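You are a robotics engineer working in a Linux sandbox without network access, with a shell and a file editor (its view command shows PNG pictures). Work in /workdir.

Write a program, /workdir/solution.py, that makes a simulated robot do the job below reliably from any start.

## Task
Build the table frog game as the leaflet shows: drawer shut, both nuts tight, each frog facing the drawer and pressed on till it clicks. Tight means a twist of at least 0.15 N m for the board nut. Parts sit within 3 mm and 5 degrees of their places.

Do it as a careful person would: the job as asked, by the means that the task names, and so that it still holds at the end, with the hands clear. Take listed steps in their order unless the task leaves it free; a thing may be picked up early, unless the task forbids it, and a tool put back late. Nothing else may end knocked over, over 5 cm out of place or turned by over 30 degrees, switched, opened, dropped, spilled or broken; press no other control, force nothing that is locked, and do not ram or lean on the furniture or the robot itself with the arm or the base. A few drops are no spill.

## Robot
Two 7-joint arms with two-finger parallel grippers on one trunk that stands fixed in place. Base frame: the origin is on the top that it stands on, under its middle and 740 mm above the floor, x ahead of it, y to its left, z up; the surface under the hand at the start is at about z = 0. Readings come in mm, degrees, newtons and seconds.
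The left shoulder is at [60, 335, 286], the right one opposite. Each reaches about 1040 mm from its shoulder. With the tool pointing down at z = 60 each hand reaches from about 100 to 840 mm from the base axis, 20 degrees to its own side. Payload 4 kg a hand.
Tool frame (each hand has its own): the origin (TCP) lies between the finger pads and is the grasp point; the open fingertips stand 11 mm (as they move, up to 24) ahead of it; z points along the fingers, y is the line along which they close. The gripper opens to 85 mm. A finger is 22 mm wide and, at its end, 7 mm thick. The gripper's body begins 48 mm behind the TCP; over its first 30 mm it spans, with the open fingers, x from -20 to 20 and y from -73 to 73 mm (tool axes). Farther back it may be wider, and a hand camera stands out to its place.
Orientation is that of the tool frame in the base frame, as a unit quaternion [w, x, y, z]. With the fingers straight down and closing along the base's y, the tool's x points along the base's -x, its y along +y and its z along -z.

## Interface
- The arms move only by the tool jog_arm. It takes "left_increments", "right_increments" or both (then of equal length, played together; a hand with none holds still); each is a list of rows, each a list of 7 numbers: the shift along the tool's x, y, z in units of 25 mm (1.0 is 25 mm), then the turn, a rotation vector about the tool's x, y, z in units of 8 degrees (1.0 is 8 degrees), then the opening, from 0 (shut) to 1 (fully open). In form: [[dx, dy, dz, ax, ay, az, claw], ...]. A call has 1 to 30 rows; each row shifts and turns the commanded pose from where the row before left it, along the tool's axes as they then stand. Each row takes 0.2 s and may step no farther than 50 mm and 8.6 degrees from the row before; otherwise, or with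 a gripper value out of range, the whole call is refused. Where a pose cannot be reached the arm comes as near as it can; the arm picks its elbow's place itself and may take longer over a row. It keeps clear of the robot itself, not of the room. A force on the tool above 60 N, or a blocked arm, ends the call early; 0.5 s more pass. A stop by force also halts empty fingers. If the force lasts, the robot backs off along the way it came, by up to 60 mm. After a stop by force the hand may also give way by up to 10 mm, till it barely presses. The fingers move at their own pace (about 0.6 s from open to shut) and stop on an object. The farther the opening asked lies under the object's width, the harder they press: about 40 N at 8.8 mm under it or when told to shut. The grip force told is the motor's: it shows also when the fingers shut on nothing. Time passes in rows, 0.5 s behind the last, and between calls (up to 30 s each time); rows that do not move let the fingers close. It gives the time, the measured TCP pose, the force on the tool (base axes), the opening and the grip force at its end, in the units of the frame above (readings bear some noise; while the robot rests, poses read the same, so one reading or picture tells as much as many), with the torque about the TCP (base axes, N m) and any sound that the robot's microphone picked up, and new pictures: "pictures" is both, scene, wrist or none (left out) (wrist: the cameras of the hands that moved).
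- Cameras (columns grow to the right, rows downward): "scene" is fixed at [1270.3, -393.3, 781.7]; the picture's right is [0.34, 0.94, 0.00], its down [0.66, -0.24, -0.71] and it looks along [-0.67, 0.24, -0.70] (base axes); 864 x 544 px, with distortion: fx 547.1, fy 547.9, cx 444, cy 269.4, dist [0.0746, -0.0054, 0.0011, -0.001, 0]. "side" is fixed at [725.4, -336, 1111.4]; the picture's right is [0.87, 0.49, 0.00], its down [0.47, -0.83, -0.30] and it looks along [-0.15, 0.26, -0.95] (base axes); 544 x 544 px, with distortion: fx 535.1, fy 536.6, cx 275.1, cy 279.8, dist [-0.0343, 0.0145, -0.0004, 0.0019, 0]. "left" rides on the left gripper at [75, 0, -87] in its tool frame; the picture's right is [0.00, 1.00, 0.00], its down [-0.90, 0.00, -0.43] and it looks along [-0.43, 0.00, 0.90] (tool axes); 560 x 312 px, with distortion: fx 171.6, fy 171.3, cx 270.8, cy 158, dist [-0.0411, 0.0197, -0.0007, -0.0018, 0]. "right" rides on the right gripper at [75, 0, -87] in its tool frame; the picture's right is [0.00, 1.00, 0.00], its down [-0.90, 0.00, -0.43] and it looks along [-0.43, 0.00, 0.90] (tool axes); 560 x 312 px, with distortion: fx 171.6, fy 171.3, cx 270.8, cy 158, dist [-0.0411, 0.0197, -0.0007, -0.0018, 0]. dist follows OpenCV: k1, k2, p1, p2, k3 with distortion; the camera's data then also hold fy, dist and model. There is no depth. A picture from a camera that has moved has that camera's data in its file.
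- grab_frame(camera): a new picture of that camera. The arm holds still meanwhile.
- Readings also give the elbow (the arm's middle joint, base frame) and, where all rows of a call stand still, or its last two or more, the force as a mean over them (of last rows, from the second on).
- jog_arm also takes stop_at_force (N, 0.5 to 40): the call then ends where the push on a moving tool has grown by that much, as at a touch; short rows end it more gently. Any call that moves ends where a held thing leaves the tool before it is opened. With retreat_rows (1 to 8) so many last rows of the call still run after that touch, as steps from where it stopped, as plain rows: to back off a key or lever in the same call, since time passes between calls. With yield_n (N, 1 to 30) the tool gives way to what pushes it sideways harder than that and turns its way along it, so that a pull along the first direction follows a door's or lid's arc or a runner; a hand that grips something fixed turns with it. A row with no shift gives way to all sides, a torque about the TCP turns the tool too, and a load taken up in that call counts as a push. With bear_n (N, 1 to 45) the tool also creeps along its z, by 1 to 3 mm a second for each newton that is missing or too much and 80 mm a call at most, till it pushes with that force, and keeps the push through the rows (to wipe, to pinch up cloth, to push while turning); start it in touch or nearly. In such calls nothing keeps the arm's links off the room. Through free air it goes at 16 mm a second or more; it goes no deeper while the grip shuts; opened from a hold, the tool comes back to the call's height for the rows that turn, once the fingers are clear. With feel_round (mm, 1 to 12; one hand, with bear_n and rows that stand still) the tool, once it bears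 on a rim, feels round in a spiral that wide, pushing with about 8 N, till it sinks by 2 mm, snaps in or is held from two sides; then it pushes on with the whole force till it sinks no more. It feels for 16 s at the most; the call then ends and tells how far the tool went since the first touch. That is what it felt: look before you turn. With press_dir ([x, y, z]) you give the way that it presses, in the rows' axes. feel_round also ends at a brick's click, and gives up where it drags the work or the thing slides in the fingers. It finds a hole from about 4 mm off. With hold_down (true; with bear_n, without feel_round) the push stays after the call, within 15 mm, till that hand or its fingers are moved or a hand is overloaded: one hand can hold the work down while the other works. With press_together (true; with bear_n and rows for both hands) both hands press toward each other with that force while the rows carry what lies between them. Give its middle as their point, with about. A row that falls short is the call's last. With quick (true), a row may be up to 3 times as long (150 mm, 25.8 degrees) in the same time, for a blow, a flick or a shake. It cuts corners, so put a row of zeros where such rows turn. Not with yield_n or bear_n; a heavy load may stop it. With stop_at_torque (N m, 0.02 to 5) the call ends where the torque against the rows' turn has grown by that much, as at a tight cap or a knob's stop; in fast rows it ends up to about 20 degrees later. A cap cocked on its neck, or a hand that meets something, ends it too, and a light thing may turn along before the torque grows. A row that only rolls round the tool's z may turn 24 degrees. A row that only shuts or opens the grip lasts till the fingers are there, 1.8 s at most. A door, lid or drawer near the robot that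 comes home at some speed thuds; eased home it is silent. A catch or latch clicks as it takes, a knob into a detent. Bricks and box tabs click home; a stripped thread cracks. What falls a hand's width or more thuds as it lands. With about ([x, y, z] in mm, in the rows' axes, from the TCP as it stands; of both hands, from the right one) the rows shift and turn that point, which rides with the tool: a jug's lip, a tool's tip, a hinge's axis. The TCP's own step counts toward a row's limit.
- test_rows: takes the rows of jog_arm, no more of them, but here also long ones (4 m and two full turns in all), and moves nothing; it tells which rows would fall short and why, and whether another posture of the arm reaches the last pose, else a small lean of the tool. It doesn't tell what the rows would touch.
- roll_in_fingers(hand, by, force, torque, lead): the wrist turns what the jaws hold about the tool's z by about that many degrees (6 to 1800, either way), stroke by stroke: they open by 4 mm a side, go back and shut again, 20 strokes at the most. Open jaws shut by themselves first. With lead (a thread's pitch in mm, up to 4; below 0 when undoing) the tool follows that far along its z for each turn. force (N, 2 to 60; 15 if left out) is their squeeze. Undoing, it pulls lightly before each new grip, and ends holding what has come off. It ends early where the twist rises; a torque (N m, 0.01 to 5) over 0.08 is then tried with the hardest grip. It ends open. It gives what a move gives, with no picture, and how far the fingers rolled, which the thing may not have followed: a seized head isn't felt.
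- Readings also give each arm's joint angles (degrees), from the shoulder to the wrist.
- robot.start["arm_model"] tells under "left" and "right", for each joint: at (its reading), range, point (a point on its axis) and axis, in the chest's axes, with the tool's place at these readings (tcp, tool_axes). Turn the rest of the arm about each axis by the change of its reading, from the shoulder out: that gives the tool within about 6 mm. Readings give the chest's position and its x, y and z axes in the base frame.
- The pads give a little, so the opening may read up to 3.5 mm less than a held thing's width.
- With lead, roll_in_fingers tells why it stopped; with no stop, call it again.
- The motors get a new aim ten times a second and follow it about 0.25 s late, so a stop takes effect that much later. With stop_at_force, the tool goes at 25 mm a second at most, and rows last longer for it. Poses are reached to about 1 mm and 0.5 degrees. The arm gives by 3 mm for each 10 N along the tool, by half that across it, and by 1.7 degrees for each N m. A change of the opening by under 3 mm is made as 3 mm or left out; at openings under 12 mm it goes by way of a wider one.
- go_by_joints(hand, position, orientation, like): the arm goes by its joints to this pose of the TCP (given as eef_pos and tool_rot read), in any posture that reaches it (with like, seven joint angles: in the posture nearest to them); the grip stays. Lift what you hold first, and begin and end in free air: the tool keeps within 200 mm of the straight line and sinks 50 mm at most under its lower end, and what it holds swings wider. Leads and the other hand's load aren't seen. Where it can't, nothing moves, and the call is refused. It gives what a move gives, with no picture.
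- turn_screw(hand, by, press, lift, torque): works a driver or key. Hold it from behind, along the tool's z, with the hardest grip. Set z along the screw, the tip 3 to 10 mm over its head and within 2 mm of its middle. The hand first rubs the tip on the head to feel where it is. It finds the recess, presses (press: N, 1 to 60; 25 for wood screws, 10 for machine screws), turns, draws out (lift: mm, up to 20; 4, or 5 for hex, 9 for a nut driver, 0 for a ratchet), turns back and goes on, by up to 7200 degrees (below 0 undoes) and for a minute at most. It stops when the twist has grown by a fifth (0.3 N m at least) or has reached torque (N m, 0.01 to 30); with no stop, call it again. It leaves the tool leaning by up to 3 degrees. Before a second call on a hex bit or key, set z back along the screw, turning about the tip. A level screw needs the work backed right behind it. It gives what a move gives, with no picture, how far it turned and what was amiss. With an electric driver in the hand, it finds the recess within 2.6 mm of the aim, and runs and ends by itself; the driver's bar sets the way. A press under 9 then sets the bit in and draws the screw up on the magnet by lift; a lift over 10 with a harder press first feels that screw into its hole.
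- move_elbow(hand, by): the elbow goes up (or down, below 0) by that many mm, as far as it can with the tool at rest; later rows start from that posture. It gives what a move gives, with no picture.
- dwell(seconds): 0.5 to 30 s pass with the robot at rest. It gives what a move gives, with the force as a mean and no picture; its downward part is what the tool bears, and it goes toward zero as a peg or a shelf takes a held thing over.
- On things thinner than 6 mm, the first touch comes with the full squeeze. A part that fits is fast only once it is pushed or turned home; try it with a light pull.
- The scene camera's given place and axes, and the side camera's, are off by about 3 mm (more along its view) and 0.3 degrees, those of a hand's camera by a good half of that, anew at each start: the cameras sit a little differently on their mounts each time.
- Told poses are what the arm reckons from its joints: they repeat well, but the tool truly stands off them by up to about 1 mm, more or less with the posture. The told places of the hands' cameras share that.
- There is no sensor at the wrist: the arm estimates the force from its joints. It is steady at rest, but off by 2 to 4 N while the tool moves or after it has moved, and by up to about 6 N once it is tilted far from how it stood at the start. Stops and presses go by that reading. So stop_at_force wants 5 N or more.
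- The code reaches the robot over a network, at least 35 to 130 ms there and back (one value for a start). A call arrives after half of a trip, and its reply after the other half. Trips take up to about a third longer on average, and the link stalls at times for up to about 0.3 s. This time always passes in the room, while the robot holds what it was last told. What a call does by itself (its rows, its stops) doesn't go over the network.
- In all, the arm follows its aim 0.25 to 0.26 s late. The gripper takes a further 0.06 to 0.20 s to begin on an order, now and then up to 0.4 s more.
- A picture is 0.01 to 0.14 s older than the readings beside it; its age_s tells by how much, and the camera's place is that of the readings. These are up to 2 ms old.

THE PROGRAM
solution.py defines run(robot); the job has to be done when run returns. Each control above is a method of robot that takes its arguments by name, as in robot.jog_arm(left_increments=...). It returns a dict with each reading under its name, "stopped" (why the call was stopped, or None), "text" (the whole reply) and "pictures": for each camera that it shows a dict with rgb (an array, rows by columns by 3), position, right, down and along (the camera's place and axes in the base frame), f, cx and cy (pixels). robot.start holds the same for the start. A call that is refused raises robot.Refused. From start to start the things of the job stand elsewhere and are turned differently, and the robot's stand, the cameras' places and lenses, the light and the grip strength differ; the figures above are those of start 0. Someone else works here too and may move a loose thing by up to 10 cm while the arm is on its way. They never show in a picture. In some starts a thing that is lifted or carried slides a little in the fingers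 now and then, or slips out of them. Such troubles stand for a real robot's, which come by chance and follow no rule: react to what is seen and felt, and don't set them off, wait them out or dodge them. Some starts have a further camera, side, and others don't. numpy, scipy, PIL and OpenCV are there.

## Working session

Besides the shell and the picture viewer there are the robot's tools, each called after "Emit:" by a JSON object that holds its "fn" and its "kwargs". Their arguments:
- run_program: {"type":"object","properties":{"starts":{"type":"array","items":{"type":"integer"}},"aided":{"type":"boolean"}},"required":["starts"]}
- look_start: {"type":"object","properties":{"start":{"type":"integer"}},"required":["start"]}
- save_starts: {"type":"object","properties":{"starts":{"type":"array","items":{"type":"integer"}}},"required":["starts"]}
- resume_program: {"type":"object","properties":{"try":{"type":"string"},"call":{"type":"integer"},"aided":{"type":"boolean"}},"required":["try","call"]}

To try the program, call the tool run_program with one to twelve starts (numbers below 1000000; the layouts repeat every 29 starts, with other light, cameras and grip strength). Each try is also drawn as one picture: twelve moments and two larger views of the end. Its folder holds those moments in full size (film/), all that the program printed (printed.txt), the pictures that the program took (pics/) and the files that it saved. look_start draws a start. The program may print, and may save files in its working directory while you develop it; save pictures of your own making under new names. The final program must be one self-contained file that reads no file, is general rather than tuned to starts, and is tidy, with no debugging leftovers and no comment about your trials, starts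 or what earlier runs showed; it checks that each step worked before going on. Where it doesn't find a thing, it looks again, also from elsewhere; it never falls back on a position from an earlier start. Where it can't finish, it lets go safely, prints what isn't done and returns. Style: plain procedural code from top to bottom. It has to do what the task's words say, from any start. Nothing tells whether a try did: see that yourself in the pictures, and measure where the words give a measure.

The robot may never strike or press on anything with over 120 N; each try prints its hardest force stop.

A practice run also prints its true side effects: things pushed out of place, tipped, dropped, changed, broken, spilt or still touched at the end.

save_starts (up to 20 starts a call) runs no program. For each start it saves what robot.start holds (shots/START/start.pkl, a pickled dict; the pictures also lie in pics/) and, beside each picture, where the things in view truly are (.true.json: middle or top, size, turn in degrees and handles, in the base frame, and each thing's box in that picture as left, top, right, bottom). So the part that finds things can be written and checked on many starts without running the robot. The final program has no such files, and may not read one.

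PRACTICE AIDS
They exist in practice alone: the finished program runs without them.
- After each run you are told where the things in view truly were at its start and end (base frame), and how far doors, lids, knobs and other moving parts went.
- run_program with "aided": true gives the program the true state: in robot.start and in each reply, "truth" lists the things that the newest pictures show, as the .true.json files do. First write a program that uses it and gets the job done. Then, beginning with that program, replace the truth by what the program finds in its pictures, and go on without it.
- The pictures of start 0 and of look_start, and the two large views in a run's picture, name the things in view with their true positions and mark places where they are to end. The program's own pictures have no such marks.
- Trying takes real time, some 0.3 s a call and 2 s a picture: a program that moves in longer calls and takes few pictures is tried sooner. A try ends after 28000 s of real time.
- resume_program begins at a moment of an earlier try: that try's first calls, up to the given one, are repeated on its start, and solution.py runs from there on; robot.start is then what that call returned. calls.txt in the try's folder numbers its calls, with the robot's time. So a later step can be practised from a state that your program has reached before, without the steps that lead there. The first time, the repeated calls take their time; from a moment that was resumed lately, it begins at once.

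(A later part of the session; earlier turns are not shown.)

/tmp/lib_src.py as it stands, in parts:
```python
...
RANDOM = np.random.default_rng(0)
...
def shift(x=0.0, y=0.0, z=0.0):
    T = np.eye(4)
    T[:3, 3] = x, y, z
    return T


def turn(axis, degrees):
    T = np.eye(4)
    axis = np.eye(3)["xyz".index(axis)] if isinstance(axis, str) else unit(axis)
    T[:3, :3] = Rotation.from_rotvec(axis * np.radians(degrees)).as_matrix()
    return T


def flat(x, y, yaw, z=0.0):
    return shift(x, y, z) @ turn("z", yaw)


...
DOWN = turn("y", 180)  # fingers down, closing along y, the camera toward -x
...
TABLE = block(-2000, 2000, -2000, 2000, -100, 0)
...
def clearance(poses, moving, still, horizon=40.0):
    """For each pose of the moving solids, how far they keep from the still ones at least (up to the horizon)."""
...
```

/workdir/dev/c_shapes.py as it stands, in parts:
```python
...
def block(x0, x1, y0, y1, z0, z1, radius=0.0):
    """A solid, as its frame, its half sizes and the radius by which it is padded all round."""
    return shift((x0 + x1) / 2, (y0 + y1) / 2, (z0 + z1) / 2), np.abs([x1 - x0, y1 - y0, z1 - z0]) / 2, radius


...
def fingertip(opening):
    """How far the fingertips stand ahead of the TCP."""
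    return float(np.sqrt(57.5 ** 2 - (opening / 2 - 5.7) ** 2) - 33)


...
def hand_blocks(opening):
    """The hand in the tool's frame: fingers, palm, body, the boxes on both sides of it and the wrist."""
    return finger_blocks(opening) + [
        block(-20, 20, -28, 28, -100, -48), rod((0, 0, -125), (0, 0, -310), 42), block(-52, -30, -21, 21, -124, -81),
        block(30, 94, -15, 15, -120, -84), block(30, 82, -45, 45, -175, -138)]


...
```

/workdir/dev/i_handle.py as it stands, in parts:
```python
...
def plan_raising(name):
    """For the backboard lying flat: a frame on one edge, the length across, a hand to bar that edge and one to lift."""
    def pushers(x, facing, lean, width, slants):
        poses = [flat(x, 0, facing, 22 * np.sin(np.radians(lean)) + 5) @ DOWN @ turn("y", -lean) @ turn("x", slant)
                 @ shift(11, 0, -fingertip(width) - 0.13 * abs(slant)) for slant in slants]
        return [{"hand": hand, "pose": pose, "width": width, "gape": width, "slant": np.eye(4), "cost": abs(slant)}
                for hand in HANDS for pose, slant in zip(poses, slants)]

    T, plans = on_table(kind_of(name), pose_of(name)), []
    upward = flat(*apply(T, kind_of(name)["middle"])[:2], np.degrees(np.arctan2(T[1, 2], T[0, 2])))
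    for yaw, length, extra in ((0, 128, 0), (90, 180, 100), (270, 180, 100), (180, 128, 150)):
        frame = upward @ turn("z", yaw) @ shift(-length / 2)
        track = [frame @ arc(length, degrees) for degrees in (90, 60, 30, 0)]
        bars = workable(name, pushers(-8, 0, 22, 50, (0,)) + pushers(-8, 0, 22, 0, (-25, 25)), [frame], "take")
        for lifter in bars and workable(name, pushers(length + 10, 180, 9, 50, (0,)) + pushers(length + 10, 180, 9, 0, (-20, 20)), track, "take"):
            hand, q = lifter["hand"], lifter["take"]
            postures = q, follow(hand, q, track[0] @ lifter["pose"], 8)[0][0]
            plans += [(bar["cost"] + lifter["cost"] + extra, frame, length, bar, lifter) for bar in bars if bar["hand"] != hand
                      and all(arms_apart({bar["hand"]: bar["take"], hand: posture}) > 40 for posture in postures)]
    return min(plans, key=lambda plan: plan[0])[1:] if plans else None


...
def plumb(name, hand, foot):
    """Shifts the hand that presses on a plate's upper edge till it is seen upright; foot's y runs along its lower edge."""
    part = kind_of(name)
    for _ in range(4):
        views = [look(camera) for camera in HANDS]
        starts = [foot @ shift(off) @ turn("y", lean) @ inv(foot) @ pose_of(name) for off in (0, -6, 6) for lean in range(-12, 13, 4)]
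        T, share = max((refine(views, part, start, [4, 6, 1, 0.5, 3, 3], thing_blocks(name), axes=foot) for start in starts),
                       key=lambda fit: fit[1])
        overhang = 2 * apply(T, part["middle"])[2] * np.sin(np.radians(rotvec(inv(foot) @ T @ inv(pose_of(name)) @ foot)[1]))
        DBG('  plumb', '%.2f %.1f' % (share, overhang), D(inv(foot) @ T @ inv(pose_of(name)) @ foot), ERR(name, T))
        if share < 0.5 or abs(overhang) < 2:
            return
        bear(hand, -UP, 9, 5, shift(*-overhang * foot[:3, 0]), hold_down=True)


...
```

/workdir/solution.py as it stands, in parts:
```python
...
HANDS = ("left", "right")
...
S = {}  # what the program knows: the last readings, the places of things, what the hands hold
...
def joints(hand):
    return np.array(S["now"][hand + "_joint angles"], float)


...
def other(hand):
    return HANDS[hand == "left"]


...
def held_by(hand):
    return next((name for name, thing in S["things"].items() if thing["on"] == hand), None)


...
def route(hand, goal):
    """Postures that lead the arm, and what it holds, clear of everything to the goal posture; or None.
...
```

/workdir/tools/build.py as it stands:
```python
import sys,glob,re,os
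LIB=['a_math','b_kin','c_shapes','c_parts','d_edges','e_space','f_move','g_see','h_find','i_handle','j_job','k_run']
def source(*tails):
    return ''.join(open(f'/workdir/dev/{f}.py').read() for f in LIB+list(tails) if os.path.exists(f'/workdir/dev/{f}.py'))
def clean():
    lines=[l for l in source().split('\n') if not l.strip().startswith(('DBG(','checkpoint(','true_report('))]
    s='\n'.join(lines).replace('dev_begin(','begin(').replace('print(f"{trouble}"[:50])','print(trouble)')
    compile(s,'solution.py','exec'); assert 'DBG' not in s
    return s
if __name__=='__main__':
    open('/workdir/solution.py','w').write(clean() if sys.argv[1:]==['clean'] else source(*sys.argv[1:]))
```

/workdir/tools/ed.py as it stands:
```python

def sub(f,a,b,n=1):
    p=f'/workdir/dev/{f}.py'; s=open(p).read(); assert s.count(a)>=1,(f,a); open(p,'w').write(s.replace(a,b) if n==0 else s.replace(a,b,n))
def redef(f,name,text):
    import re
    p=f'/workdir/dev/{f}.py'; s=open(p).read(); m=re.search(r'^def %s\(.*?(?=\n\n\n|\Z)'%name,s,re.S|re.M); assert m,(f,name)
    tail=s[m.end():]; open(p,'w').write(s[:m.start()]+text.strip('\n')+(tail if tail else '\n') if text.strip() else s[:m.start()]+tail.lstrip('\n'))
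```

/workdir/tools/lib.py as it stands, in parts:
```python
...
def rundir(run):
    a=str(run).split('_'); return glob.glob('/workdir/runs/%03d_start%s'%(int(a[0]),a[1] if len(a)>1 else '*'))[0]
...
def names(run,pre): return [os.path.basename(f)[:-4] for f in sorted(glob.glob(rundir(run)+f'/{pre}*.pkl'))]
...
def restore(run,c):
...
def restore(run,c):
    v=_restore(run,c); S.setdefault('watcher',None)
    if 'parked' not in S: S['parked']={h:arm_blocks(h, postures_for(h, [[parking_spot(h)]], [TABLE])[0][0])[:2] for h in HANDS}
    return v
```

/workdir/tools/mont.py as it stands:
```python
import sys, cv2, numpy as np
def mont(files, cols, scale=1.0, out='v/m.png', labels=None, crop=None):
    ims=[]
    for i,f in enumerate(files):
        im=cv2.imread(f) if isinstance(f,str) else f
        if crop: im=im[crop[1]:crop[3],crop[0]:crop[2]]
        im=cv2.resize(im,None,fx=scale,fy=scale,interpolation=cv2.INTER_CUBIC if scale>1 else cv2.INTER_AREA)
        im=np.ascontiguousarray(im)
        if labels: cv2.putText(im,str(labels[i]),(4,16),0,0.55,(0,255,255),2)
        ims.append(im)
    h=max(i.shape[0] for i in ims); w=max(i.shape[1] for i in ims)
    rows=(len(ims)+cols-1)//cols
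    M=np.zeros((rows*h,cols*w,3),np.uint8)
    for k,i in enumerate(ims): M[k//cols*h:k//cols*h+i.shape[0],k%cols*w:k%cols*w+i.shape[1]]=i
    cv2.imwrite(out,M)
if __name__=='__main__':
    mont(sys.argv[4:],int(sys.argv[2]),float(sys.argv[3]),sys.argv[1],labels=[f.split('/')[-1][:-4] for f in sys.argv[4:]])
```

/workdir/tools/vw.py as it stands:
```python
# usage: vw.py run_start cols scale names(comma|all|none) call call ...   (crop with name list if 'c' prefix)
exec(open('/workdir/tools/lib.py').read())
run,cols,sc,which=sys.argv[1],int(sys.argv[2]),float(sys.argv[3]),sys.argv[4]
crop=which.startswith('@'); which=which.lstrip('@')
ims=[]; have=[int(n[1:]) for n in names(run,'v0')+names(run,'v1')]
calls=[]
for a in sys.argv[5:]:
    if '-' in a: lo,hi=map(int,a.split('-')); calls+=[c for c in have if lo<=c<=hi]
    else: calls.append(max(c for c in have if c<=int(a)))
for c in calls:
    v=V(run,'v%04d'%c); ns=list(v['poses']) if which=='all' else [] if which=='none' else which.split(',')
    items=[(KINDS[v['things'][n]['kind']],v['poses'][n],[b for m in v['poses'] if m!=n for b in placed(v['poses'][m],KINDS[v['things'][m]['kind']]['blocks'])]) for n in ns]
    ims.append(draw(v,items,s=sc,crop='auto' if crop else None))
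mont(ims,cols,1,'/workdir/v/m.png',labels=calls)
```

```bash
cd /workdir && grep -h "raise \|plumb\|raised 90\|pinched\|TROUBLE the backb\|fetch backb" runs/026_start12/log.txt runs/027_start18/log.txt | cut -c1-160 | head -60; python3 tools/vw.py 29_33 3 1 backboard 737 738 783 784 859 860
```

```text
2811.3 c946 fetch backboard 10 0 []
2828.8 c951 raise [732.8 22.3 0.0 | yaw 80.0 tilt 0.0] 128 right 50 0
2872.2 c967   pinched [-23.83 -1.67 -7.38 | -0.30 -0.38 0.51] [2.7, 7.3, 3.0]
2883.5 c973   raised 90 [2.27 -0.73 2.38 | 0.07 -0.08 -0.02] [1.6, 4.0, 6.9]
2891.4 c976 TROUBLE the backboard had to be stood up
2918.2 c985 fetch backboard 10 4 ['28', '35', '52']
1666.5 c645 fetch backboard 11 6 ['24', '25', '28']
1769.6 c679 fetch backboard 11 0 []
1797.3 c689 TROUBLE the backboard had to be drawn into the open
1806.6 c694 fetch backboard 11 0 []
1815.8 c697 raise [700.8 15.0 0.0 | yaw 91.2 tilt 0.0] 128 right 50 50
1852.8 c711   pinched [-26.59 -1.68 -6.03 | -0.05 -0.40 0.23] [0.3, 7.4, -2.0]
1864.3 c717   raised 90 [2.31 1.07 2.18 | -0.18 0.17 -0.23] [-3.1, 4.6, 5.0]
1870.8 c720 TROUBLE the backboard had to be stood up
1892.7 c727 fetch backboard 11 0 []
1903.6 c731 raise [701.8 19.1 0.0 | yaw 91.8 tilt 0.0] 128 right 50 50
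1940.0 c745   pinched [-27.58 -1.48 -5.09 | -0.16 -0.24 0.33] [1.1, 6.4, -1.9]
1951.5 c751   raised 90 [2.93 1.40 2.59 | 0.00 -0.16 -0.00] [-0.9, 6.6, 8.5]
1958.2 c754 TROUBLE the backboard had to be stood up
1980.0 c761 fetch backboard 11 0 []
1990.9 c765 raise [703.2 22.2 0.0 | yaw 91.9 tilt 0.0] 128 right 50 50
2027.7 c780   pinched [-23.75 -2.57 -6.63 | -0.19 -0.56 -0.05] [0.1, 6.1, -0.2]
2038.8 c786   raised 90 [-0.38 -0.33 27.05 | -0.25 0.24 0.02] [1.2, 0.1, -0.6]
2045.3 c789 TROUBLE the backboard had to be stood up
2067.0 c796 fetch backboard 11 0 []
2077.9 c800 raise [706.7 6.9 0.0 | yaw 92.4 tilt 0.0] 128 right 50 50
2115.0 c814   pinched [-29.55 -0.39 -6.21 | 0.10 -0.48 0.02] [-0.2, 5.1, -1.1]
2126.6 c820   raised 90 [3.45 -0.18 2.01 | 0.13 0.33 -0.33] [0.9, 7.6, 7.0]
2133.1 c823 TROUBLE the backboard had to be stood up
2160.5 c833 fetch backboard 11 0 []
2183.1 c839 raise [707.0 10.6 0.0 | yaw 91.7 tilt 0.0] 128 right 50 50
2222.8 c853   pinched [-23.99 -2.34 -5.91 | -0.10 -0.48 0.23] [0.8, 4.3, -2.0]
2234.2 c859   raised 90 [1.73 0.81 2.57 | -0.16 -0.16 0.01] [-2.5, 2.4, 8.1]
2241.2 c862 TROUBLE the backboard had to be stood up
2264.6 c869 fetch backboard 11 5 ['24', '31', '37']
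```

View /workdir/v/m.png

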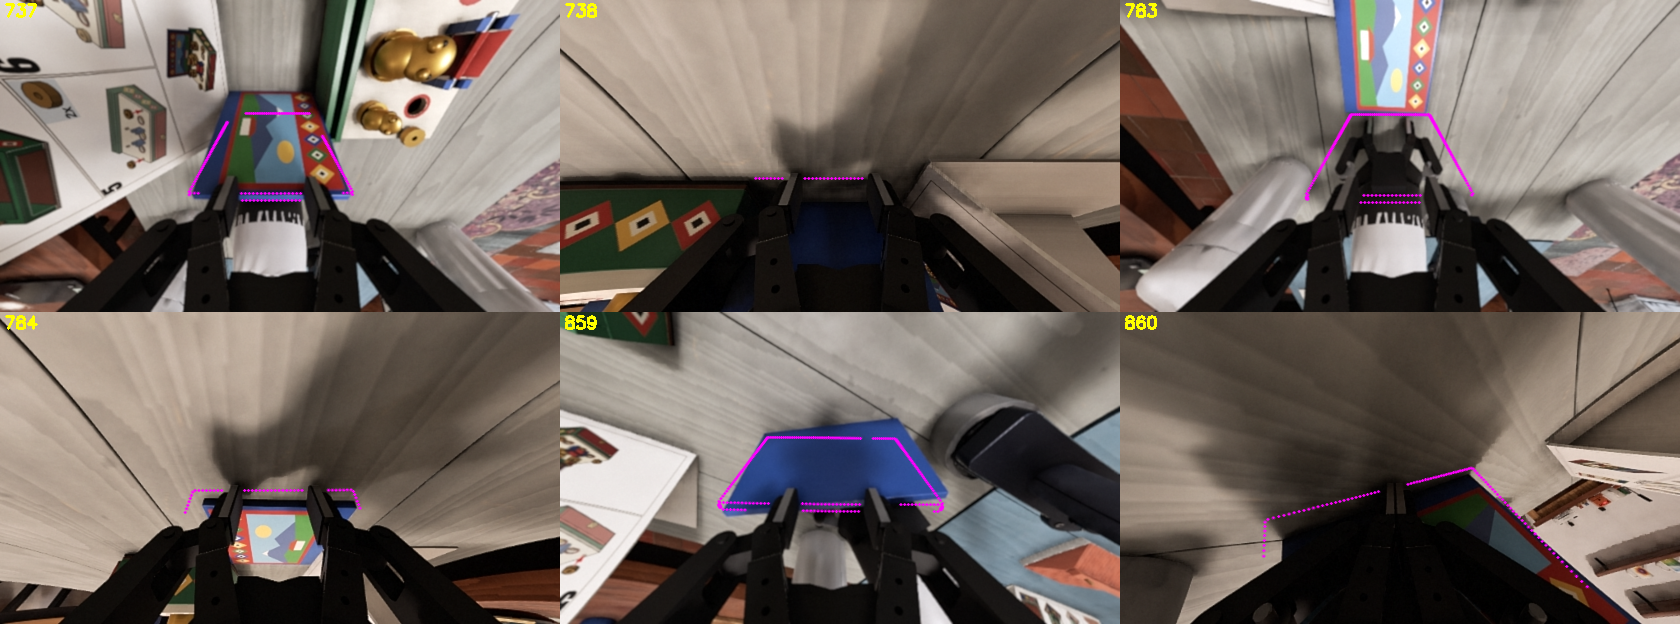

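```bash
cd /workdir && grep -n "def hand_blocks" -B12 -A22 dev/c_shapes.py | cut -c1-200; cat > /tmp/c6.py <<'E'
exec(open('/workdir/tools/lib.py').read())
for lean in (22,28,32,36,40):
    pose=flat(-8,0,0,22*np.sin(np.radians(lean))+0)@DOWN@turn('y',-lean)@shift(11,0,-fingertip(50))
    hb=hand_blocks(50)
    print(lean,'table %.1f'%clearance(pose,hb[10:],[TABLE])[0],[ '%.1f'%clearance(pose,hb,[block(-8,0,-90,90,z,z+10)])[0] for z in range(0,180,20)])
E
python3 /tmp/c6.py
```

```text
68-def finger_blocks(opening):
69-    """Both fingers in the tool's frame: the pads and their linkages."""
70-    y, tip = opening / 2, fingertip(opening)
71-    swing = np.arccos((y - 5.7) / 57.5) - np.radians(49.9)
72-    knuckle = 30.6 + 31.5 * np.cos(swing) + 4.1 * np.sin(swing), -83.5 + 31.5 * np.sin(swing) - 4.1 * np.cos(swing)
73-    finger = [block(-11, 11, y, y + 7.5, tip - 38, tip), link((y + 7.5, tip - 42), (y + 25.5, tip - 51), 14, 6),
74-              link((y + 25.5, tip - 51), knuckle, 14, 6), link(knuckle, (30.6, -83.5), 14, 7),
75-              link((13.2, -77.5), (y + 7.5, tip - 44.5), 19.5, 6)]
76-    return finger + placed(turn("z", 180), finger)
77-
78-
79-@lru_cache(64)
80:def hand_blocks(opening):
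81-    """The hand in the tool's frame: fingers, palm, body, the boxes on both sides of it and the wrist."""
82-    return finger_blocks(opening) + [
83-        block(-20, 20, -28, 28, -100, -48), rod((0, 0, -125), (0, 0, -310), 42), block(-52, -30, -21, 21, -124, -81),
84-        block(30, 94, -15, 15, -120, -84), block(30, 82, -45, 45, -175, -138)]
85-
86-
87-UNKNOWN, GREY, WHITE, RED, BROWN, WOOD, BRASS, GREEN, BLUE, PAPER, PRINT = range(11)
88-EVIDENCE = np.array([  # for a colour that is expected (row), what it counts when this one is seen (column)
89-    # unknown grey white red brown wood brass green blue
90-    [0, 0, 0, 0, 0, 0, 0, 0, 0],
91-    [0, 0, 0, 0, 0, 0, 0, 0, 0],
92-    [0, -0.4, 1, -0.3, -0.3, -0.3, -0.3, -0.3, -0.3],
93-    [0, -1, -0.5, 1, 0.2, -0.4, -0.4, -0.5, -0.5],
94-    [0, -1, -1, 0.4, 1, 0.2, -0.3, -0.5, -0.5],
95-    [0, -1, -1, -0.4, 0.2, 1, 0.3, -0.5, -0.5],
96-    [0, -1, -0.2, -0.3, 0.3, 0.7, 1, -0.5, -0.5],
97-    [0, -0.7, -1, -0.3, -0.3, -0.3, -0.3, 1, -0.3],
98-    [0, -0.7, -1, 0, -0.3, -0.3, 0, 0, 1],
99-    [0, 0.3, 1, -1, -1, -1, -1, -1, -1],
100-    [0, -0.4, -0.7, 0.5, 0.5, 0.5, 1, 1, 0.4]])
101-
102-
22 table 40.0 ['-0.0', '4.4', '8.4', '10.9', '18.1', '7.8', '0.9', '8.4', '15.8']
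28 table 40.0 ['0.3', '4.5', '12.7', '14.8', '24.2', '15.3', '11.8', '19.9', '29.3']
32 table 40.0 ['1.4', '4.4', '15.0', '17.4', '27.7', '21.8', '19.4', '27.0', '37.6']
36 table 36.3 ['2.4', '4.2', '15.9', '20.0', '30.9', '28.6', '26.9', '33.7', '40.0']
40 table 27.2 ['3.2', '3.8', '16.6', '22.6', '33.8', '35.4', '34.3', '40.0', '40.0']
```

```bash
cd /workdir && cat > /tmp/e4.py <<'E'
exec(open('/workdir/tools/ed.py').read())
sub('i_handle','pushers(-8, 0, 22, 50, (0,)) + pushers(-8, 0, 22, 0, (-25, 25))','pushers(-8, 0, 30, 50, (0,)) + pushers(-8, 0, 30, 0, (-25, 25))')
sub('i_handle','"slant": np.eye(4), "cost": abs(slant)}','"slant": np.eye(4), "cost": 5 * abs(slant)}')
sub('i_handle','''    return min(plans, key=lambda plan: plan[0])[1:] if plans else None''','''    return min(plans, key=lambda plan: plan[0] + RANDOM.uniform(0, 80))[1:] if plans else None''')
sub('i_handle','for off in (0, -6, 6) for lean in range(-12, 13, 4)]','for off in (0, -6, 6, 12) for lean in range(-12, 13, 4)]')
sub('i_handle','if share < 0.5 or abs(overhang) < 2:','if share < 0.45 or abs(overhang) < 2:')
E
python3 /tmp/e4.py; cat /tmp/b5.py; python3 /tmp/b5.py 2>&1 | tail -30 | cut -c1-200
```

```text
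exec(open('/workdir/tools/mock.py').read())
import time
m=mock('25_12',916,[916]); name='backboard'; part=KINDS[name]
_l=locate; locate=lambda *a,**k:None; see_held=lambda *a:None
_p=pick
def pick(n,o): m.width=o['width']; _p(n,o)
for T in (flat(700,230,45)@part['rests'][1], flat(760,90,100)@part['rests'][2],flat(250,0,10)@part['rests'][2]):
  put(name,T); m.width=None
  for i in range(5):
    t0=time.time()
    try: print(fetch(name,track_of(name))); let_go(S['things'][name]['on']); break
    except Trouble as t: print(t,P(pose_of(name)),'%.0f s'%(time.time()-t0)); S['lost'].clear()
m=mock('25_14',318,[318]); name='nut 1'; put(name,pose_of(name)@KINDS['nut']['rests'][1])
print(fetch(name,track_of(name)))
m=mock('25_15',97,[97]); 
try: slide_in('right','drawer')
except Trouble as t: print(t)
park('right')
2697.0 c916 fetch backboard 10 0 []
2697.0 c916 handover backboard ('backboard', 'left', 6) ('backboard', 'right', 3)
2697.0 c916 pick backboard ('backboard', 'left', 6) 19 [263.2 -74.8 128.0 | yaw 10.0 tilt 0.0] [194.3 -87.0 129.5 | yaw 10.0 tilt 0.0]
2697.0 c916   grasp [0.00 -0.00 -0.00 | 0.00 -0.00 -0.00] opening 8.0 of 8 0
2697.0 c916 pick backboard ('backboard', 'right', 3) 7 [430.4 135.7 372.6 | yaw 150.2 tilt 85.7] [461.9 22.0 333.8 | yaw 150.2 tilt 85.7]
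2697.0 c916   grasp [0.00 0.00 0.00 | 0.00 0.00 0.00] opening 8.0 of 8 0
2697.0 c916 fetch backboard 10 1 ['7']
right
 859.4 c318 fetch nut 1 24 0 []
 859.4 c318 handover nut 1 ('nut 1', 'left', 131) ('nut 1', 'right', 33)
 859.4 c318 pick nut 1 ('nut 1', 'left', 131) 8 [248.0 -30.8 12.9 | yaw 0.0 tilt 0.0] [248.0 -30.8 25.5 | yaw 60.0 tilt 0.0]
 859.4 c318   grasp [-0.00 0.00 -0.00 | -0.00 -0.00 0.00] opening 25.5 of 25.5 0
 859.4 c318 pick nut 1 ('nut 1', 'right', 33) 19 [460.7 191.3 391.7 | yaw 0.2 tilt 78.8] [463.8 165.9 386.6 | yaw -12.8 tilt 78.8]
 859.4 c318   grasp [0.00 0.00 -0.00 | -0.00 0.00 -0.00] opening 25.5 of 25.5 0
 859.4 c318 fetch nut 1 24 1 ['19']
right
 295.9 c97   watch left [74.98 318.57 124.03 | 123.39 -21.94 -11.00]
 295.9 c97   witness 0.57 [0.49 0.11 -0.92 | 0.01 -0.02 -0.05]
 295.9 c97   aim [0.52 -0.16 55.34 | -0.34 0.41 0.21]
 295.9 c97   witness 0.27 [0.46 4.16 0.38 | 0.01 0.01 0.10]
 295.9 c97   aim [-0.00 0.00 -0.00 | 0.00 0.00 -0.00]
 295.9 c97   witness 0.27 [0.46 4.16 0.38 | 0.01 0.01 0.10]
 295.9 c97   aim [-3.94 0.03 13.00 | 0.00 0.00 -5.00]
 295.9 c97   witness 0.14 [-0.20 1.81 0.14 | 0.00 -0.00 0.01]
 295.9 c97   aim [-0.00 0.00 -0.00 | -0.00 0.00 0.00]
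 295.9 c97   witness 0.16 [-2.12 -3.05 0.29 | 0.01 -0.00 0.01]
 295.9 c97   slid [-0.00 0.00 -0.00 | 0.00 0.00 0.00] [0, 0, 0]
 295.9 c97   witness 0.15 [-2.69 -1.01 -2.14 | -0.01 -0.01 0.11]
 295.9 c97   slid [0.00 0.00 -0.00 | -0.00 -0.00 0.00] [0, 0, 0]
 295.9 c97   back out 0.9999999999996589 (np.int64(7), np.int64(11)) 3.6163032225372156
```

```bash
cd /workdir && cat > /tmp/c7.py <<'E'
exec(open('/workdir/tools/lib.py').read())
res=[]
for st in (33,36,39,41):
    run='29_%d'%st; ns=[int(n[1:]) for n in names(run,'v0')]
    for a,b in list(zip(ns,ns[1:]))[12::4]:
        vb=pickle.load(open(rundir(run)+'/v%04d.pkl'%b,'rb')); h=vb['camera']
        if h not in HANDS: continue
        va=restore(run,a)
        if 'table' not in S: continue
        goal=np.array(vb['now'][h+'_joint angles'])
        if np.abs(goal-joints(h)).max()<25: continue
        if {n:t['on'] for n,t in vb['things'].items()}!={n:t['on'] for n,t in S['things'].items()}: continue
        S['now']={**S['now'],other(h)+'_joint angles':vb['now'][other(h)+'_joint angles']}
        t=time.time(); w=route(h,goal); res.append((st,a,b,held_by(h),None if w is None else len(w),round(time.time()-t,1)))
print(len(res),[r for r in res if r[4] is None or r[5]>2], np.mean([r[5] for r in res]))
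E
python3 /tmp/c7.py; python3 tools/build.py x_dbg && python3 -c "import solution" && wc solution.py
```

```text
81 [] 0.030864197530864196
  2500  17412 128938 solution.py
```

Emit:
{"fn": "run_program", "kwargs": {"starts": [44,45,46,47,48,49,50,51,52,53,54,55], "aided": true}}

```text
start 44: the program ran to its end; ended at 1664 s after 598 calls; force stops 0; side effects: none; picture: runs/030_start44/film.png
truly, at the start (base frame, mm): frog game cabinet middle [462.0, -198.0, 40.0], turned 63.0 degrees; lane drawer middle [880.0, -232.0, 19.0], turned 119.0 degrees; lane divider middle [688.0, -74.0, 26.0], turned 13.0 degrees; lane divider middle [676.0, -26.0, 26.0], turned 13.0 degrees; painted backboard middle [665.0, 23.0, 74.0], turned 13.0 degrees; hole board middle [205.0, 76.0, 19.0], turned 4.0 degrees; mill wheel middle [512.0, -24.0, 13.0], turned -151.0 degrees; board nut middle [192.0, -31.0, 7.0], turned -108.0 degrees; board nut middle [187.0, -93.0, 7.0], turned 45.0 degrees; big brass frog middle [276.0, -158.0, 19.0], turned -137.0 degrees; small brass frog middle [66.0, -238.0, 14.0], turned -113.0 degrees; small brass frog middle [344.0, 27.0, 14.0], turned 180.0 degrees; leaflet middle [538.0, 266.0, 133.0], turned -3.0 degrees; board holder middle [676.0, -26.0, 11.0], turned 13.0 degrees
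truly, at the end (base frame, mm): frog game cabinet middle [462.0, -197.0, 40.0], turned 64.0 degrees; lane drawer middle [486.0, -208.0, 30.0], turned 64.0 degrees; lane divider middle [460.0, -223.0, 32.0], turned 154.0 degrees; painted backboard middle [406.0, -169.0, 126.0], turned 64.0 degrees; hole board middle [474.0, -202.0, 81.0], turned 64.0 degrees; mill wheel middle [498.0, -214.0, 91.0], turned -115.0 degrees; board nut middle [462.0, -294.0, 76.0], turned -63.0 degrees; board nut middle [538.0, -136.0, 76.0], turned 96.0 degrees; big brass frog middle [446.0, -188.0, 98.0], turned 63.0 degrees; small brass frog middle [472.0, -134.0, 92.0], turned 64.0 degrees; small brass frog middle [419.0, -242.0, 92.0], turned 65.0 degrees
the small frog 1 isn't where it was
the small frog 2 has moved
the small frog 2 isn't where it was
the big frog isn't where it was
the backboard lies otherwise than it seemed
The game is built.

start 45: the program ran to its end; ended at 1588 s after 588 calls; force stops 0; side effects: none; picture: runs/030_start45/film.png
truly, at the start (base frame, mm): frog game cabinet middle [458.0, -9.0, 40.0], turned 1.0 degrees; lane drawer middle [906.0, -42.0, 19.0], turned -143.0 degrees; lane divider middle [703.0, -142.0, 26.0], turned 16.0 degrees; lane divider middle [689.0, -94.0, 26.0], turned 16.0 degrees; painted backboard middle [675.0, -46.0, 74.0], turned 16.0 degrees; hole board middle [237.0, 18.0, 19.0], turned 4.0 degrees; mill wheel middle [346.0, -146.0, 13.0], turned -97.0 degrees; board nut middle [184.0, -212.0, 7.0], turned -21.0 degrees; board nut middle [66.0, 116.0, 7.0], turned -75.0 degrees; big brass frog middle [63.0, -93.0, 28.0], turned 11.0 degrees; small brass frog middle [248.0, -127.0, 14.0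], turned 10.0 degrees; small brass frog middle [98.0, 171.0, 14.0], turned -67.0 degrees; leaflet middle [479.0, 243.0, 133.0], turned -7.0 degrees; board holder middle [689.0, -94.0, 11.0], turned 16.0 degrees
truly, at the end (base frame, mm): frog game cabinet middle [457.0, -9.0, 40.0], turned 1.0 degrees; lane drawer middle [458.0, -36.0, 30.0], turned 0.0 degrees; lane divider middle [431.0, -18.0, 32.0], turned 90.0 degrees; lane divider middle [484.0, -19.0, 32.0], turned 90.0 degrees; painted backboard middle [456.0, 54.0, 126.0], turned 1.0 degrees; hole board middle [457.0, -21.0, 81.0], turned 1.0 degrees; mill wheel middle [458.0, -48.0, 91.0], turned -179.0 degrees; board nut middle [546.0, -50.0, 76.0], turned -35.0 degrees; board nut middle [370.0, -52.0, 76.0], turned -81.0 degrees; big brass frog middle [457.0, 10.0, 98.0], turned 0.0 degrees; small brass frog middle [517.0, 11.0, 92.0], turned 1.0 degrees; small brass frog middle [397.0, 10.0, 92.0], turned 1.0 degrees; leaflet middle [479.0, 243.0, 133.0], turned -7.0 degrees
the small frog 2 has moved
the backboard lies otherwise than it seemed
The game is built.

start 46: the program ran to its end; ended at 1711 s after 638 calls; force stops 0; side effects: none; picture: runs/030_start46/film.png
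truly, at the start (base frame, mm): frog game cabinet middle [415.0, -109.0, 40.0], turned -12.0 degrees; lane drawer middle [859.0, -113.0, 19.0], turned -46.0 degrees; lane divider middle [624.0, -181.0, 26.0], turned -4.0 degrees; lane divider middle [628.0, -131.0, 26.0], turned -4.0 degrees; painted backboard middle [632.0, -81.0, 74.0], turned -4.0 degrees; hole board middle [320.0, 91.0, 19.0], turned -3.0 degrees; mill wheel middle [362.0, -277.0, 13.0], turned -140.0 degrees; board nut middle [134.0, 0.0, 7.0], turned 52.0 degrees; board nut middle [47.0, -206.0, 7.0], turned 46.0 degrees; big brass frog middle [146.0, -114.0, 19.0], turned 148.0 degrees; small brass frog middle [250.0, -116.0, 14.0], turned -109.0 degrees; small brass frog middle [-21.0, -128.0, 14.0], turned -123.0 degrees; board holder middle [628.0, -131.0, 11.0], turned -4.0 degrees; leaflet middle [407.0, 292.0, 133.0], turned -2.0 degrees
truly, at the end (base frame, mm): frog game cabinet middle [524.0, 52.0, 40.0], turned 107.0 degrees; lane drawer middle [549.0, 60.0, 30.0], turned 107.0 degrees; lane divider middle [525.0, 81.0, 32.0], turned -163.0 degrees; painted backboard middle [463.0, 33.0, 126.0], turned 107.0 degrees; hole board middle [536.0, 55.0, 81.0], turned 107.0 degrees; mill wheel middle [563.0, 63.0, 91.0], turned -73.0 degrees; board nut middle [589.0, -21.0, 76.0], turned 90.0 degrees; board nut middle [539.0, 148.0, 76.0], turned 138.0 degrees; big brass frog middle [507.0, 46.0, 98.0], turned 107.0 degrees; small brass frog middle [524.0, -11.0, 92.0], turned 107.0 degrees; small brass frog middle [489.0, 104.0, 92.0], turned 107.0 degrees; leaflet middle [407.0, 292.0, 133.0], turned -2.0 degrees
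the small frog 1 isn't where it was
The game is built.

start 47: the program ran to its end; ended at 1839 s after 652 calls; force stops 0; side effects: none; picture: runs/030_start47/film.png
truly, at the start (base frame, mm): frog game cabinet middle [467.0, 86.0, 40.0], turned 20.0 degrees; lane drawer middle [880.0, -200.0, 19.0], turned 80.0 degrees; lane divider middle [619.0, -174.0, 26.0], turned -26.0 degrees; lane divider middle [641.0, -129.0, 26.0], turned -26.0 degrees; painted backboard middle [663.0, -84.0, 74.0], turned -26.0 degrees; hole board middle [229.0, 83.0, 19.0], turned -114.0 degrees; mill wheel middle [129.0, -235.0, 13.0], turned -62.0 degrees; board nut middle [200.0, -112.0, 7.0], turned 57.0 degrees; board nut middle [72.0, -38.0, 7.0], turned -10.0 degrees; big brass frog middle [221.0, -224.0, 19.0], turned 114.0 degrees; small brass frog middle [473.0, -203.0, 14.0], turned -27.0 degrees; small brass frog middle [323.0, -109.0, 14.0], turned 127.0 degrees; board holder middle [641.0, -129.0, 11.0], turned -26.0 degrees; leaflet middle [441.0, 344.0, 133.0], turned -1.0 degrees
truly, at the end (base frame, mm): frog game cabinet middle [423.0, 100.0, 40.0], turned 91.0 degrees; lane drawer middle [449.0, 101.0, 30.0], turned 91.0 degrees; lane divider middle [432.0, 74.0, 32.0], turned -178.0 degrees; lane divider middle [431.0, 127.0, 32.0], turned -178.0 degrees; painted backboard middle [360.0, 98.0, 126.0], turned 92.0 degrees; hole board middle [435.0, 100.0, 81.0], turned 91.0 degrees; mill wheel middle [463.0, 101.0, 91.0], turned -89.0 degrees; board nut middle [463.0, 189.0, 77.0], turned 141.0 degrees; board nut middle [467.0, 13.0, 76.0], turned 71.0 degrees; big brass frog middle [404.0, 99.0, 98.0], turned 90.0 degrees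; small brass frog middle [402.0, 159.0, 92.0], turned 91.0 degrees; small brass frog middle [405.0, 39.0, 92.0], turned 93.0 degrees; leaflet middle [441.0, 344.0, 133.0], turned -1.0 degrees
the drawer has moved
the divider 1 slipped out of the fingers
the small frog 1 slipped out of the fingers
the small frog 2 lies otherwise than it seemed
the backboard lies otherwise than it seemed
The game is built.

start 48: the program ran to its end; ended at 1629 s after 630 calls; force stops 0; side effects: none; picture: runs/030_start48/film.png
truly, at the start (base frame, mm): frog game cabinet middle [428.0, -238.0, 40.0], turned -153.0 degrees; lane drawer middle [889.0, -156.0, 19.0], turned 107.0 degrees; lane divider middle [690.0, -34.0, 26.0], turned -10.0 degrees; lane divider middle [699.0, 15.0, 26.0], turned -10.0 degrees; painted backboard middle [707.0, 65.0, 74.0], turned -10.0 degrees; hole board middle [333.0, -12.0, 19.0], turned 8.0 degrees; mill wheel middle [640.0, -141.0, 13.0], turned -70.0 degrees; board nut middle [466.0, 20.0, 7.0], turned 0.0 degrees; board nut middle [199.0, 37.0, 7.0], turned 1.0 degrees; big brass frog middle [193.0, -139.0, 19.0], turned -27.0 degrees; small brass frog middle [266.0, -187.0, 14.0], turned -54.0 degrees; small brass frog middle [531.0, 66.0, 14.0], turned -95.0 degrees; leaflet middle [502.0, 238.0, 133.0], turned -1.0 degrees; board holder middle [699.0, 15.0, 11.0], turned -10.0 degrees
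truly, at the end (base frame, mm): frog game cabinet middle [475.0, -175.0, 40.0], turned -45.0 degrees; lane drawer middle [457.0, -194.0, 30.0], turned -45.0 degrees; lane divider middle [488.0, -201.0, 32.0], turned 45.0 degrees; painted backboard middle [519.0, -130.0, 126.0], turned -45.0 degrees; hole board middle [466.0, -184.0, 81.0], turned -45.0 degrees; mill wheel middle [447.0, -204.0, 91.0], turned 135.0 degrees; board nut middle [508.0, -267.0, 76.0], turned -61.0 degrees; board nut middle [383.0, -143.0, 76.0], turned -57.0 degrees; big brass frog middle [488.0, -163.0, 98.0], turned -45.0 degrees; small brass frog middle [445.0, -120.0, 92.0], turned -45.0 degrees; small brass frog middle [531.0, -204.0, 92.0], turned -45.0 degrees
the cabinet slipped out of the fingers
the backboard lies otherwise than it seemed
The game is built.

start 49: the program ran to its end; ended at 1668 s after 588 calls; force stops 0; side effects: none; picture: runs/030_start49/film.png
truly, at the start (base frame, mm): frog game cabinet middle [417.0, -17.0, 40.0], turned 14.0 degrees; lane drawer middle [898.0, -73.0, 19.0], turned -103.0 degrees; lane divider middle [680.0, 4.0, 26.0], turned -27.0 degrees; lane divider middle [703.0, 48.0, 26.0], turned -27.0 degrees; painted backboard middle [726.0, 93.0, 74.0], turned -27.0 degrees; hole board middle [195.0, 42.0, 19.0], turned 0.0 degrees; mill wheel middle [109.0, -76.0, 13.0], turned -66.0 degrees; board nut middle [6.0, -153.0, 7.0], turned -72.0 degrees; board nut middle [169.0, 216.0, 7.0], turned 118.0 degrees; big brass frog middle [237.0, -151.0, 19.0], turned -39.0 degrees; small brass frog middle [148.0, -273.0, 14.0], turned -60.0 degrees; small brass frog middle [85.0, -171.0, 14.0], turned 173.0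 degrees; leaflet middle [435.0, 324.0, 133.0], turned -9.0 degrees; board holder middle [703.0, 48.0, 11.0], turned -27.0 degrees
truly, at the end (base frame, mm): frog game cabinet middle [416.0, -17.0, 40.0], turned 13.0 degrees; lane drawer middle [423.0, -41.0, 30.0], turned 13.0 degrees; lane divider middle [393.0, -31.0, 32.0], turned 103.0 degrees; lane divider middle [444.0, -20.0, 32.0], turned 103.0 degrees; painted backboard middle [402.0, 45.0, 126.0], turned 13.0 degrees; hole board middle [419.0, -29.0, 81.0], turned 13.0 degrees; mill wheel middle [425.0, -57.0, 91.0], turned -167.0 degrees; board nut middle [340.0, -78.0, 77.0], turned -67.0 degrees; board nut middle [512.0, -37.0, 76.0], turned 113.0 degrees; big brass frog middle [412.0, 1.0, 98.0], turned 14.0 degrees; small brass frog middle [353.0, -13.0, 92.0], turned 16.0 degrees; small brass frog middle [470.0, 15.0, 92.0], turned 14.0 degrees; leaflet middle [435.0, 324.0, 133.0], turned -9.0 degrees
the drawer lies otherwise than it seemed
the big frog has moved
the backboard lies otherwise than it seemed
The game is built.

start 50: the program ran to its end; ended at 2490 s after 878 calls; force stops 0; side effects: none; picture: runs/030_start50/film.png
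truly, at the start (base frame, mm): frog game cabinet middle [449.0, -215.0, 40.0], turned 101.0 degrees; lane drawer middle [884.0, -178.0, 19.0], turned 55.0 degrees; lane divider middle [624.0, -154.0, 26.0], turned -24.0 degrees; lane divider middle [644.0, -109.0, 26.0], turned -24.0 degrees; painted backboard middle [664.0, -63.0, 74.0], turned -24.0 degrees; hole board middle [373.0, 26.0, 19.0], turned -33.0 degrees; mill wheel middle [72.0, -188.0, 13.0], turned 177.0 degrees; board nut middle [155.0, -258.0, 7.0], turned 67.0 degrees; board nut middle [136.0, 128.0, 7.0], turned -33.0 degrees; big brass frog middle [245.0, -226.0, 19.0], turned 121.0 degrees; small brass frog middle [145.0, -126.0, 14.0], turned 129.0 degrees; small brass frog middle [206.0, -32.0, 14.0], turned -87.0 degrees; board holder middle [644.0, -109.0, 11.0], turned -24.0 degrees; leaflet middle [418.0, 292.0, 133.0], turned 1.0 degrees
truly, at the end (base frame, mm): frog game cabinet middle [300.0, -152.0, 40.0], turned 45.0 degrees; lane drawer middle [319.0, -169.0, 30.0], turned 45.0 degrees; painted backboard middle [255.0, -108.0, 126.0], turned 45.0 degrees; hole board middle [308.0, -160.0, 81.0], turned 45.0 degrees; mill wheel middle [328.0, -180.0, 91.0], turned -136.0 degrees; board nut middle [267.0, -244.0, 76.0], turned 98.0 degrees; board nut middle [392.0, -119.0, 76.0], turned -7.0 degrees; big brass frog middle [286.0, -139.0, 98.0], turned 46.0 degrees; small brass frog middle [328.0, -96.0, 92.0], turned 46.0 degrees; small brass frog middle [244.0, -181.0, 92.0], turned 46.0 degrees; leaflet middle [418.0, 292.0, 133.0], turned 1.0 degrees
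the big frog slipped out of the fingers
the cabinet slipped out of the fingers
the small frog 1 slipped out of the fingers
the small frog 1 slipped out of the fingers
the small frog 2 slipped out of the fingers
the small frog 2 had to be drawn into the open
the small frog 2 had to be drawn into the open
the small frog 2 slipped out of the fingers
the small frog 2 has moved
the small frog 2 isn't where it was
the wheel has moved
the wheel has moved
the backboard lies otherwise than it seemed
The game is built.

start 51: the program ran to its end; ended at 1891 s after 681 calls; force stops 0; side effects: none; picture: runs/030_start51/film.png
truly, at the start (base frame, mm): frog game cabinet middle [397.0, -38.0, 40.0], turned 105.0 degrees; lane drawer middle [853.0, -172.0, 19.0], turned -51.0 degrees; lane divider middle [595.0, -201.0, 26.0], turned -13.0 degrees; lane divider middle [607.0, -152.0, 26.0], turned -13.0 degrees; painted backboard middle [618.0, -103.0, 74.0], turned -13.0 degrees; hole board middle [194.0, 6.0, 19.0], turned 100.0 degrees; mill wheel middle [207.0, -163.0, 13.0], turned 58.0 degrees; board nut middle [-76.0, -52.0, 7.0], turned -178.0 degrees; board nut middle [314.0, -212.0, 7.0], turned -109.0 degrees; big brass frog middle [186.0, -244.0, 19.0], turned 102.0 degrees; small brass frog middle [28.0, -91.0, 14.0], turned -19.0 degrees; small brass frog middle [93.0, 183.0, 14.0], turned 87.0 degrees; board holder middle [607.0, -152.0, 11.0], turned -13.0 degrees; leaflet middle [403.0, 300.0, 133.0], turned 0.0 degrees
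truly, at the end (base frame, mm): frog game cabinet middle [423.0, 74.0, 40.0], turned 89.0 degrees; lane drawer middle [450.0, 73.0, 30.0], turned 90.0 degrees; lane divider middle [434.0, 48.0, 32.0], turned 180.0 degrees; lane divider middle [434.0, 99.0, 32.0], turned -180.0 degrees; painted backboard middle [361.0, 74.0, 126.0], turned 89.0 degrees; hole board middle [435.0, 74.0, 81.0], turned 89.0 degrees; mill wheel middle [463.0, 73.0, 91.0], turned 89.0 degrees; board nut middle [465.0, -15.0, 76.0], turned -96.0 degrees; board nut middle [466.0, 161.0, 76.0], turned -20.0 degrees; big brass frog middle [405.0, 74.0, 98.0], turned 88.0 degrees; small brass frog middle [403.0, 14.0, 92.0], turned 89.0 degrees; small brass frog middle [405.0, 134.0, 92.0], turned 88.0 degrees; leaflet middle [403.0, 300.0, 133.0], turned 0.0 degrees
the small frog 1 has moved
the small frog 2 slipped out of the fingers
the backboard lies otherwise than it seemed
The game is built.

start 52: the program ran to its end; ended at 1753 s after 711 calls; force stops 0; side effects: none; picture: runs/030_start52/film.png
truly, at the start (base frame, mm): frog game cabinet middle [523.0, -182.0, 40.0], turned -89.0 degrees; lane drawer middle [957.0, -156.0, 19.0], turned -138.0 degrees; lane divider middle [734.0, -128.0, 26.0], turned 13.0 degrees; lane divider middle [723.0, -80.0, 26.0], turned 13.0 degrees; painted backboard middle [711.0, -31.0, 74.0], turned 13.0 degrees; hole board middle [266.0, 29.0, 19.0], turned 66.0 degrees; mill wheel middle [90.0, -231.0, 13.0], turned -115.0 degrees; board nut middle [438.0, 24.0, 7.0], turned 108.0 degrees; board nut middle [423.0, -31.0, 7.0], turned 154.0 degrees; big brass frog middle [107.0, 68.0, 19.0], turned -164.0 degrees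; small brass frog middle [365.0, -139.0, 14.0], turned -32.0 degrees; small brass frog middle [206.0, -220.0, 14.0], turned -79.0 degrees; leaflet middle [430.0, 279.0, 133.0], turned 2.0 degrees
truly, at the end (base frame, mm): frog game cabinet middle [524.0, -200.0, 40.0], turned -60.0 degrees; lane drawer middle [501.0, -214.0, 30.0], turned -60.0 degrees; painted backboard middle [578.0, -168.0, 126.0], turned -60.0 degrees; hole board middle [514.0, -206.0, 81.0], turned -60.0 degrees; mill wheel middle [490.0, -221.0, 91.0], turned 120.0 degrees; board nut middle [443.0, -145.0, 76.0], turned 39.0 degrees; board nut middle [532.0, -297.0, 76.0], turned 80.0 degrees; big brass frog middle [540.0, -190.0, 98.0], turned -60.0 degrees; small brass frog middle [571.0, -242.0, 92.0], turned -60.0 degrees; small brass frog middle [510.0, -138.0, 92.0], turned -59.0 degrees; leaflet middle [430.0, 279.0, 133.0], turned 2.0 degrees
the backboard lies otherwise than it seemed
the backboard doesn't go into the cabinet
the backboard is stuck
the backboard isn't where it was
The game is built.

start 53: the program ran to its end; ended at 1829 s after 666 calls; force stops 0; side effects: none; picture: runs/030_start53/film.png
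truly, at the start (base frame, mm): frog game cabinet middle [411.0, -6.0, 40.0], turned -172.0 degrees; lane drawer middle [877.0, -7.0, 19.0], turned 151.0 degrees; lane divider middle [608.0, -10.0, 26.0], turned -14.0 degrees; lane divider middle [621.0, 38.0, 26.0], turned -14.0 degrees; painted backboard middle [633.0, 87.0, 74.0], turned -14.0 degrees; hole board middle [195.0, -8.0, 19.0], turned 0.0 degrees; mill wheel middle [451.0, -177.0, 13.0], turned 69.0 degrees; board nut middle [290.0, -250.0, 7.0], turned -63.0 degrees; board nut middle [36.0, 135.0, 7.0], turned 37.0 degrees; big brass frog middle [39.0, -104.0, 19.0], turned -21.0 degrees; small brass frog middle [299.0, -179.0, 14.0], turned 108.0 degrees; small brass frog middle [161.0, -194.0, 14.0], turned -93.0 degrees; leaflet middle [431.0, 271.0, 133.0], turned 1.0 degrees; board holder middle [621.0, 38.0, 11.0], turned -14.0 degrees
truly, at the end (base frame, mm): frog game cabinet middle [424.0, 0.0, 40.0], turned 14.0 degrees; lane drawer middle [431.0, -26.0, 30.0], turned 14.0 degrees; lane divider middle [401.0, -16.0, 32.0], turned 104.0 degrees; lane divider middle [452.0, -2.0, 32.0], turned 105.0 degrees; painted backboard middle [409.0, 61.0, 126.0], turned 14.0 degrees; hole board middle [427.0, -12.0, 81.0], turned 15.0 degrees; mill wheel middle [434.0, -38.0, 91.0], turned -166.0 degrees; board nut middle [350.0, -63.0, 76.0], turned -73.0 degrees; board nut middle [520.0, -19.0, 77.0], turned 42.0 degrees; big brass frog middle [420.0, 18.0, 98.0], turned 15.0 degrees; small brass frog middle [361.0, 3.0, 92.0], turned 14.0 degrees; small brass frog middle [478.0, 33.0, 92.0], turned 15.0 degrees; leaflet middle [431.0, 271.0, 133.0], turned 1.0 degrees
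the wheel slipped out of the fingers
the small frog 1 slipped out of the fingers
the small frog 2 slipped out of the fingers
the backboard lies otherwise than it seemed
The game is built.

start 54: the program ran to its end; ended at 1707 s after 614 calls; force stops 0; side effects: none; picture: runs/030_start54/film.png
truly, at the start (base frame, mm): frog game cabinet middle [514.0, 54.0, 40.0], turned -7.0 degrees; lane drawer middle [843.0, -201.0, 19.0], turned -176.0 degrees; lane divider middle [713.0, -5.0, 26.0], turned -10.0 degrees; lane divider middle [721.0, 44.0, 26.0], turned -10.0 degrees; painted backboard middle [730.0, 93.0, 74.0], turned -10.0 degrees; hole board middle [261.0, 59.0, 19.0], turned 98.0 degrees; mill wheel middle [518.0, -79.0, 13.0], turned -85.0 degrees; board nut middle [426.0, -225.0, 7.0], turned -8.0 degrees; board nut middle [254.0, -146.0, 7.0], turned 16.0 degrees; big brass frog middle [420.0, -102.0, 19.0], turned 165.0 degrees; small brass frog middle [243.0, -261.0, 14.0], turned -143.0 degrees; small brass frog middle [53.0, -113.0, 14.0], turned -125.0 degrees; leaflet middle [495.0, 288.0, 133.0], turned -1.0 degrees; board holder middle [721.0, 44.0, 11.0], turned -10.0 degrees
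truly, at the end (base frame, mm): frog game cabinet middle [525.0, -225.0, 40.0], turned 89.0 degrees; lane drawer middle [551.0, -225.0, 30.0], turned 89.0 degrees; lane divider middle [535.0, -250.0, 32.0], turned 180.0 degrees; lane divider middle [534.0, -198.0, 32.0], turned 179.0 degrees; painted backboard middle [462.0, -224.0, 126.0], turned 89.0 degrees; hole board middle [538.0, -225.0, 81.0], turned 89.0 degrees; mill wheel middle [565.0, -226.0, 91.0], turned -91.0 degrees; board nut middle [568.0, -137.0, 76.0], turned 48.0 degrees; board nut middle [566.0, -313.0, 76.0], turned 82.0 degrees; big brass frog middle [507.0, -224.0, 98.0], turned 90.0 degrees; small brass frog middle [506.0, -284.0, 92.0], turned 90.0 degrees; small brass frog middle [508.0, -164.0, 92.0], turned 90.0 degrees; leaflet middle [495.0, 288.0, 133.0], turned -1.0 degrees
the wheel has moved
the wheel has moved
the backboard lies otherwise than it seemed
The game is built.

start 55: the program ran to its end; ended at 1637 s after 608 calls; force stops 0; side effects: none; picture: runs/030_start55/film.png
truly, at the start (base frame, mm): frog game cabinet middle [531.0, 27.0, 40.0], turned -3.0 degrees; lane drawer middle [965.0, -143.0, 19.0], turned 169.0 degrees; lane divider middle [666.0, -242.0, 26.0], turned -30.0 degrees; lane divider middle [691.0, -199.0, 26.0], turned -30.0 degrees; painted backboard middle [716.0, -156.0, 74.0], turned -30.0 degrees; hole board middle [291.0, 54.0, 19.0], turned -5.0 degrees; mill wheel middle [131.0, -93.0, 13.0], turned -138.0 degrees; board nut middle [371.0, -131.0, 7.0], turned -154.0 degrees; board nut middle [159.0, -2.0, 7.0], turned 72.0 degrees; big brass frog middle [221.0, -113.0, 19.0], turned -20.0 degrees; small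 brass frog middle [386.0, -229.0, 14.0], turned -121.0 degrees; small brass frog middle [313.0, -192.0, 14.0], turned -47.0 degrees; leaflet middle [410.0, 267.0, 133.0], turned -4.0 degrees; board holder middle [691.0, -199.0, 11.0], turned -30.0 degrees
truly, at the end (base frame, mm): frog game cabinet middle [498.0, 25.0, 40.0], turned 90.0 degrees; lane drawer middle [525.0, 26.0, 30.0], turned 91.0 degrees; lane divider middle [508.0, 0.0, 32.0], turned -179.0 degrees; lane divider middle [508.0, 52.0, 32.0], turned -179.0 degrees; painted backboard middle [436.0, 25.0, 126.0], turned 90.0 degrees; hole board middle [512.0, 25.0, 81.0], turned 90.0 degrees; mill wheel middle [540.0, 25.0, 91.0], turned -90.0 degrees; board nut middle [540.0, 114.0, 76.0], turned -77.0 degrees; board nut middle [541.0, -62.0, 76.0], turned 148.0 degrees; big brass frog middle [481.0, 25.0, 98.0], turned 89.0 degrees; small brass frog middle [481.0, -35.0, 92.0], turned 93.0 degrees; small brass frog middle [480.0, 85.0, 92.0], turned 90.0 degrees; leaflet middle [410.0, 267.0, 133.0], turned -4.0 degrees
the backboard lies otherwise than it seemed
The game is built.
```

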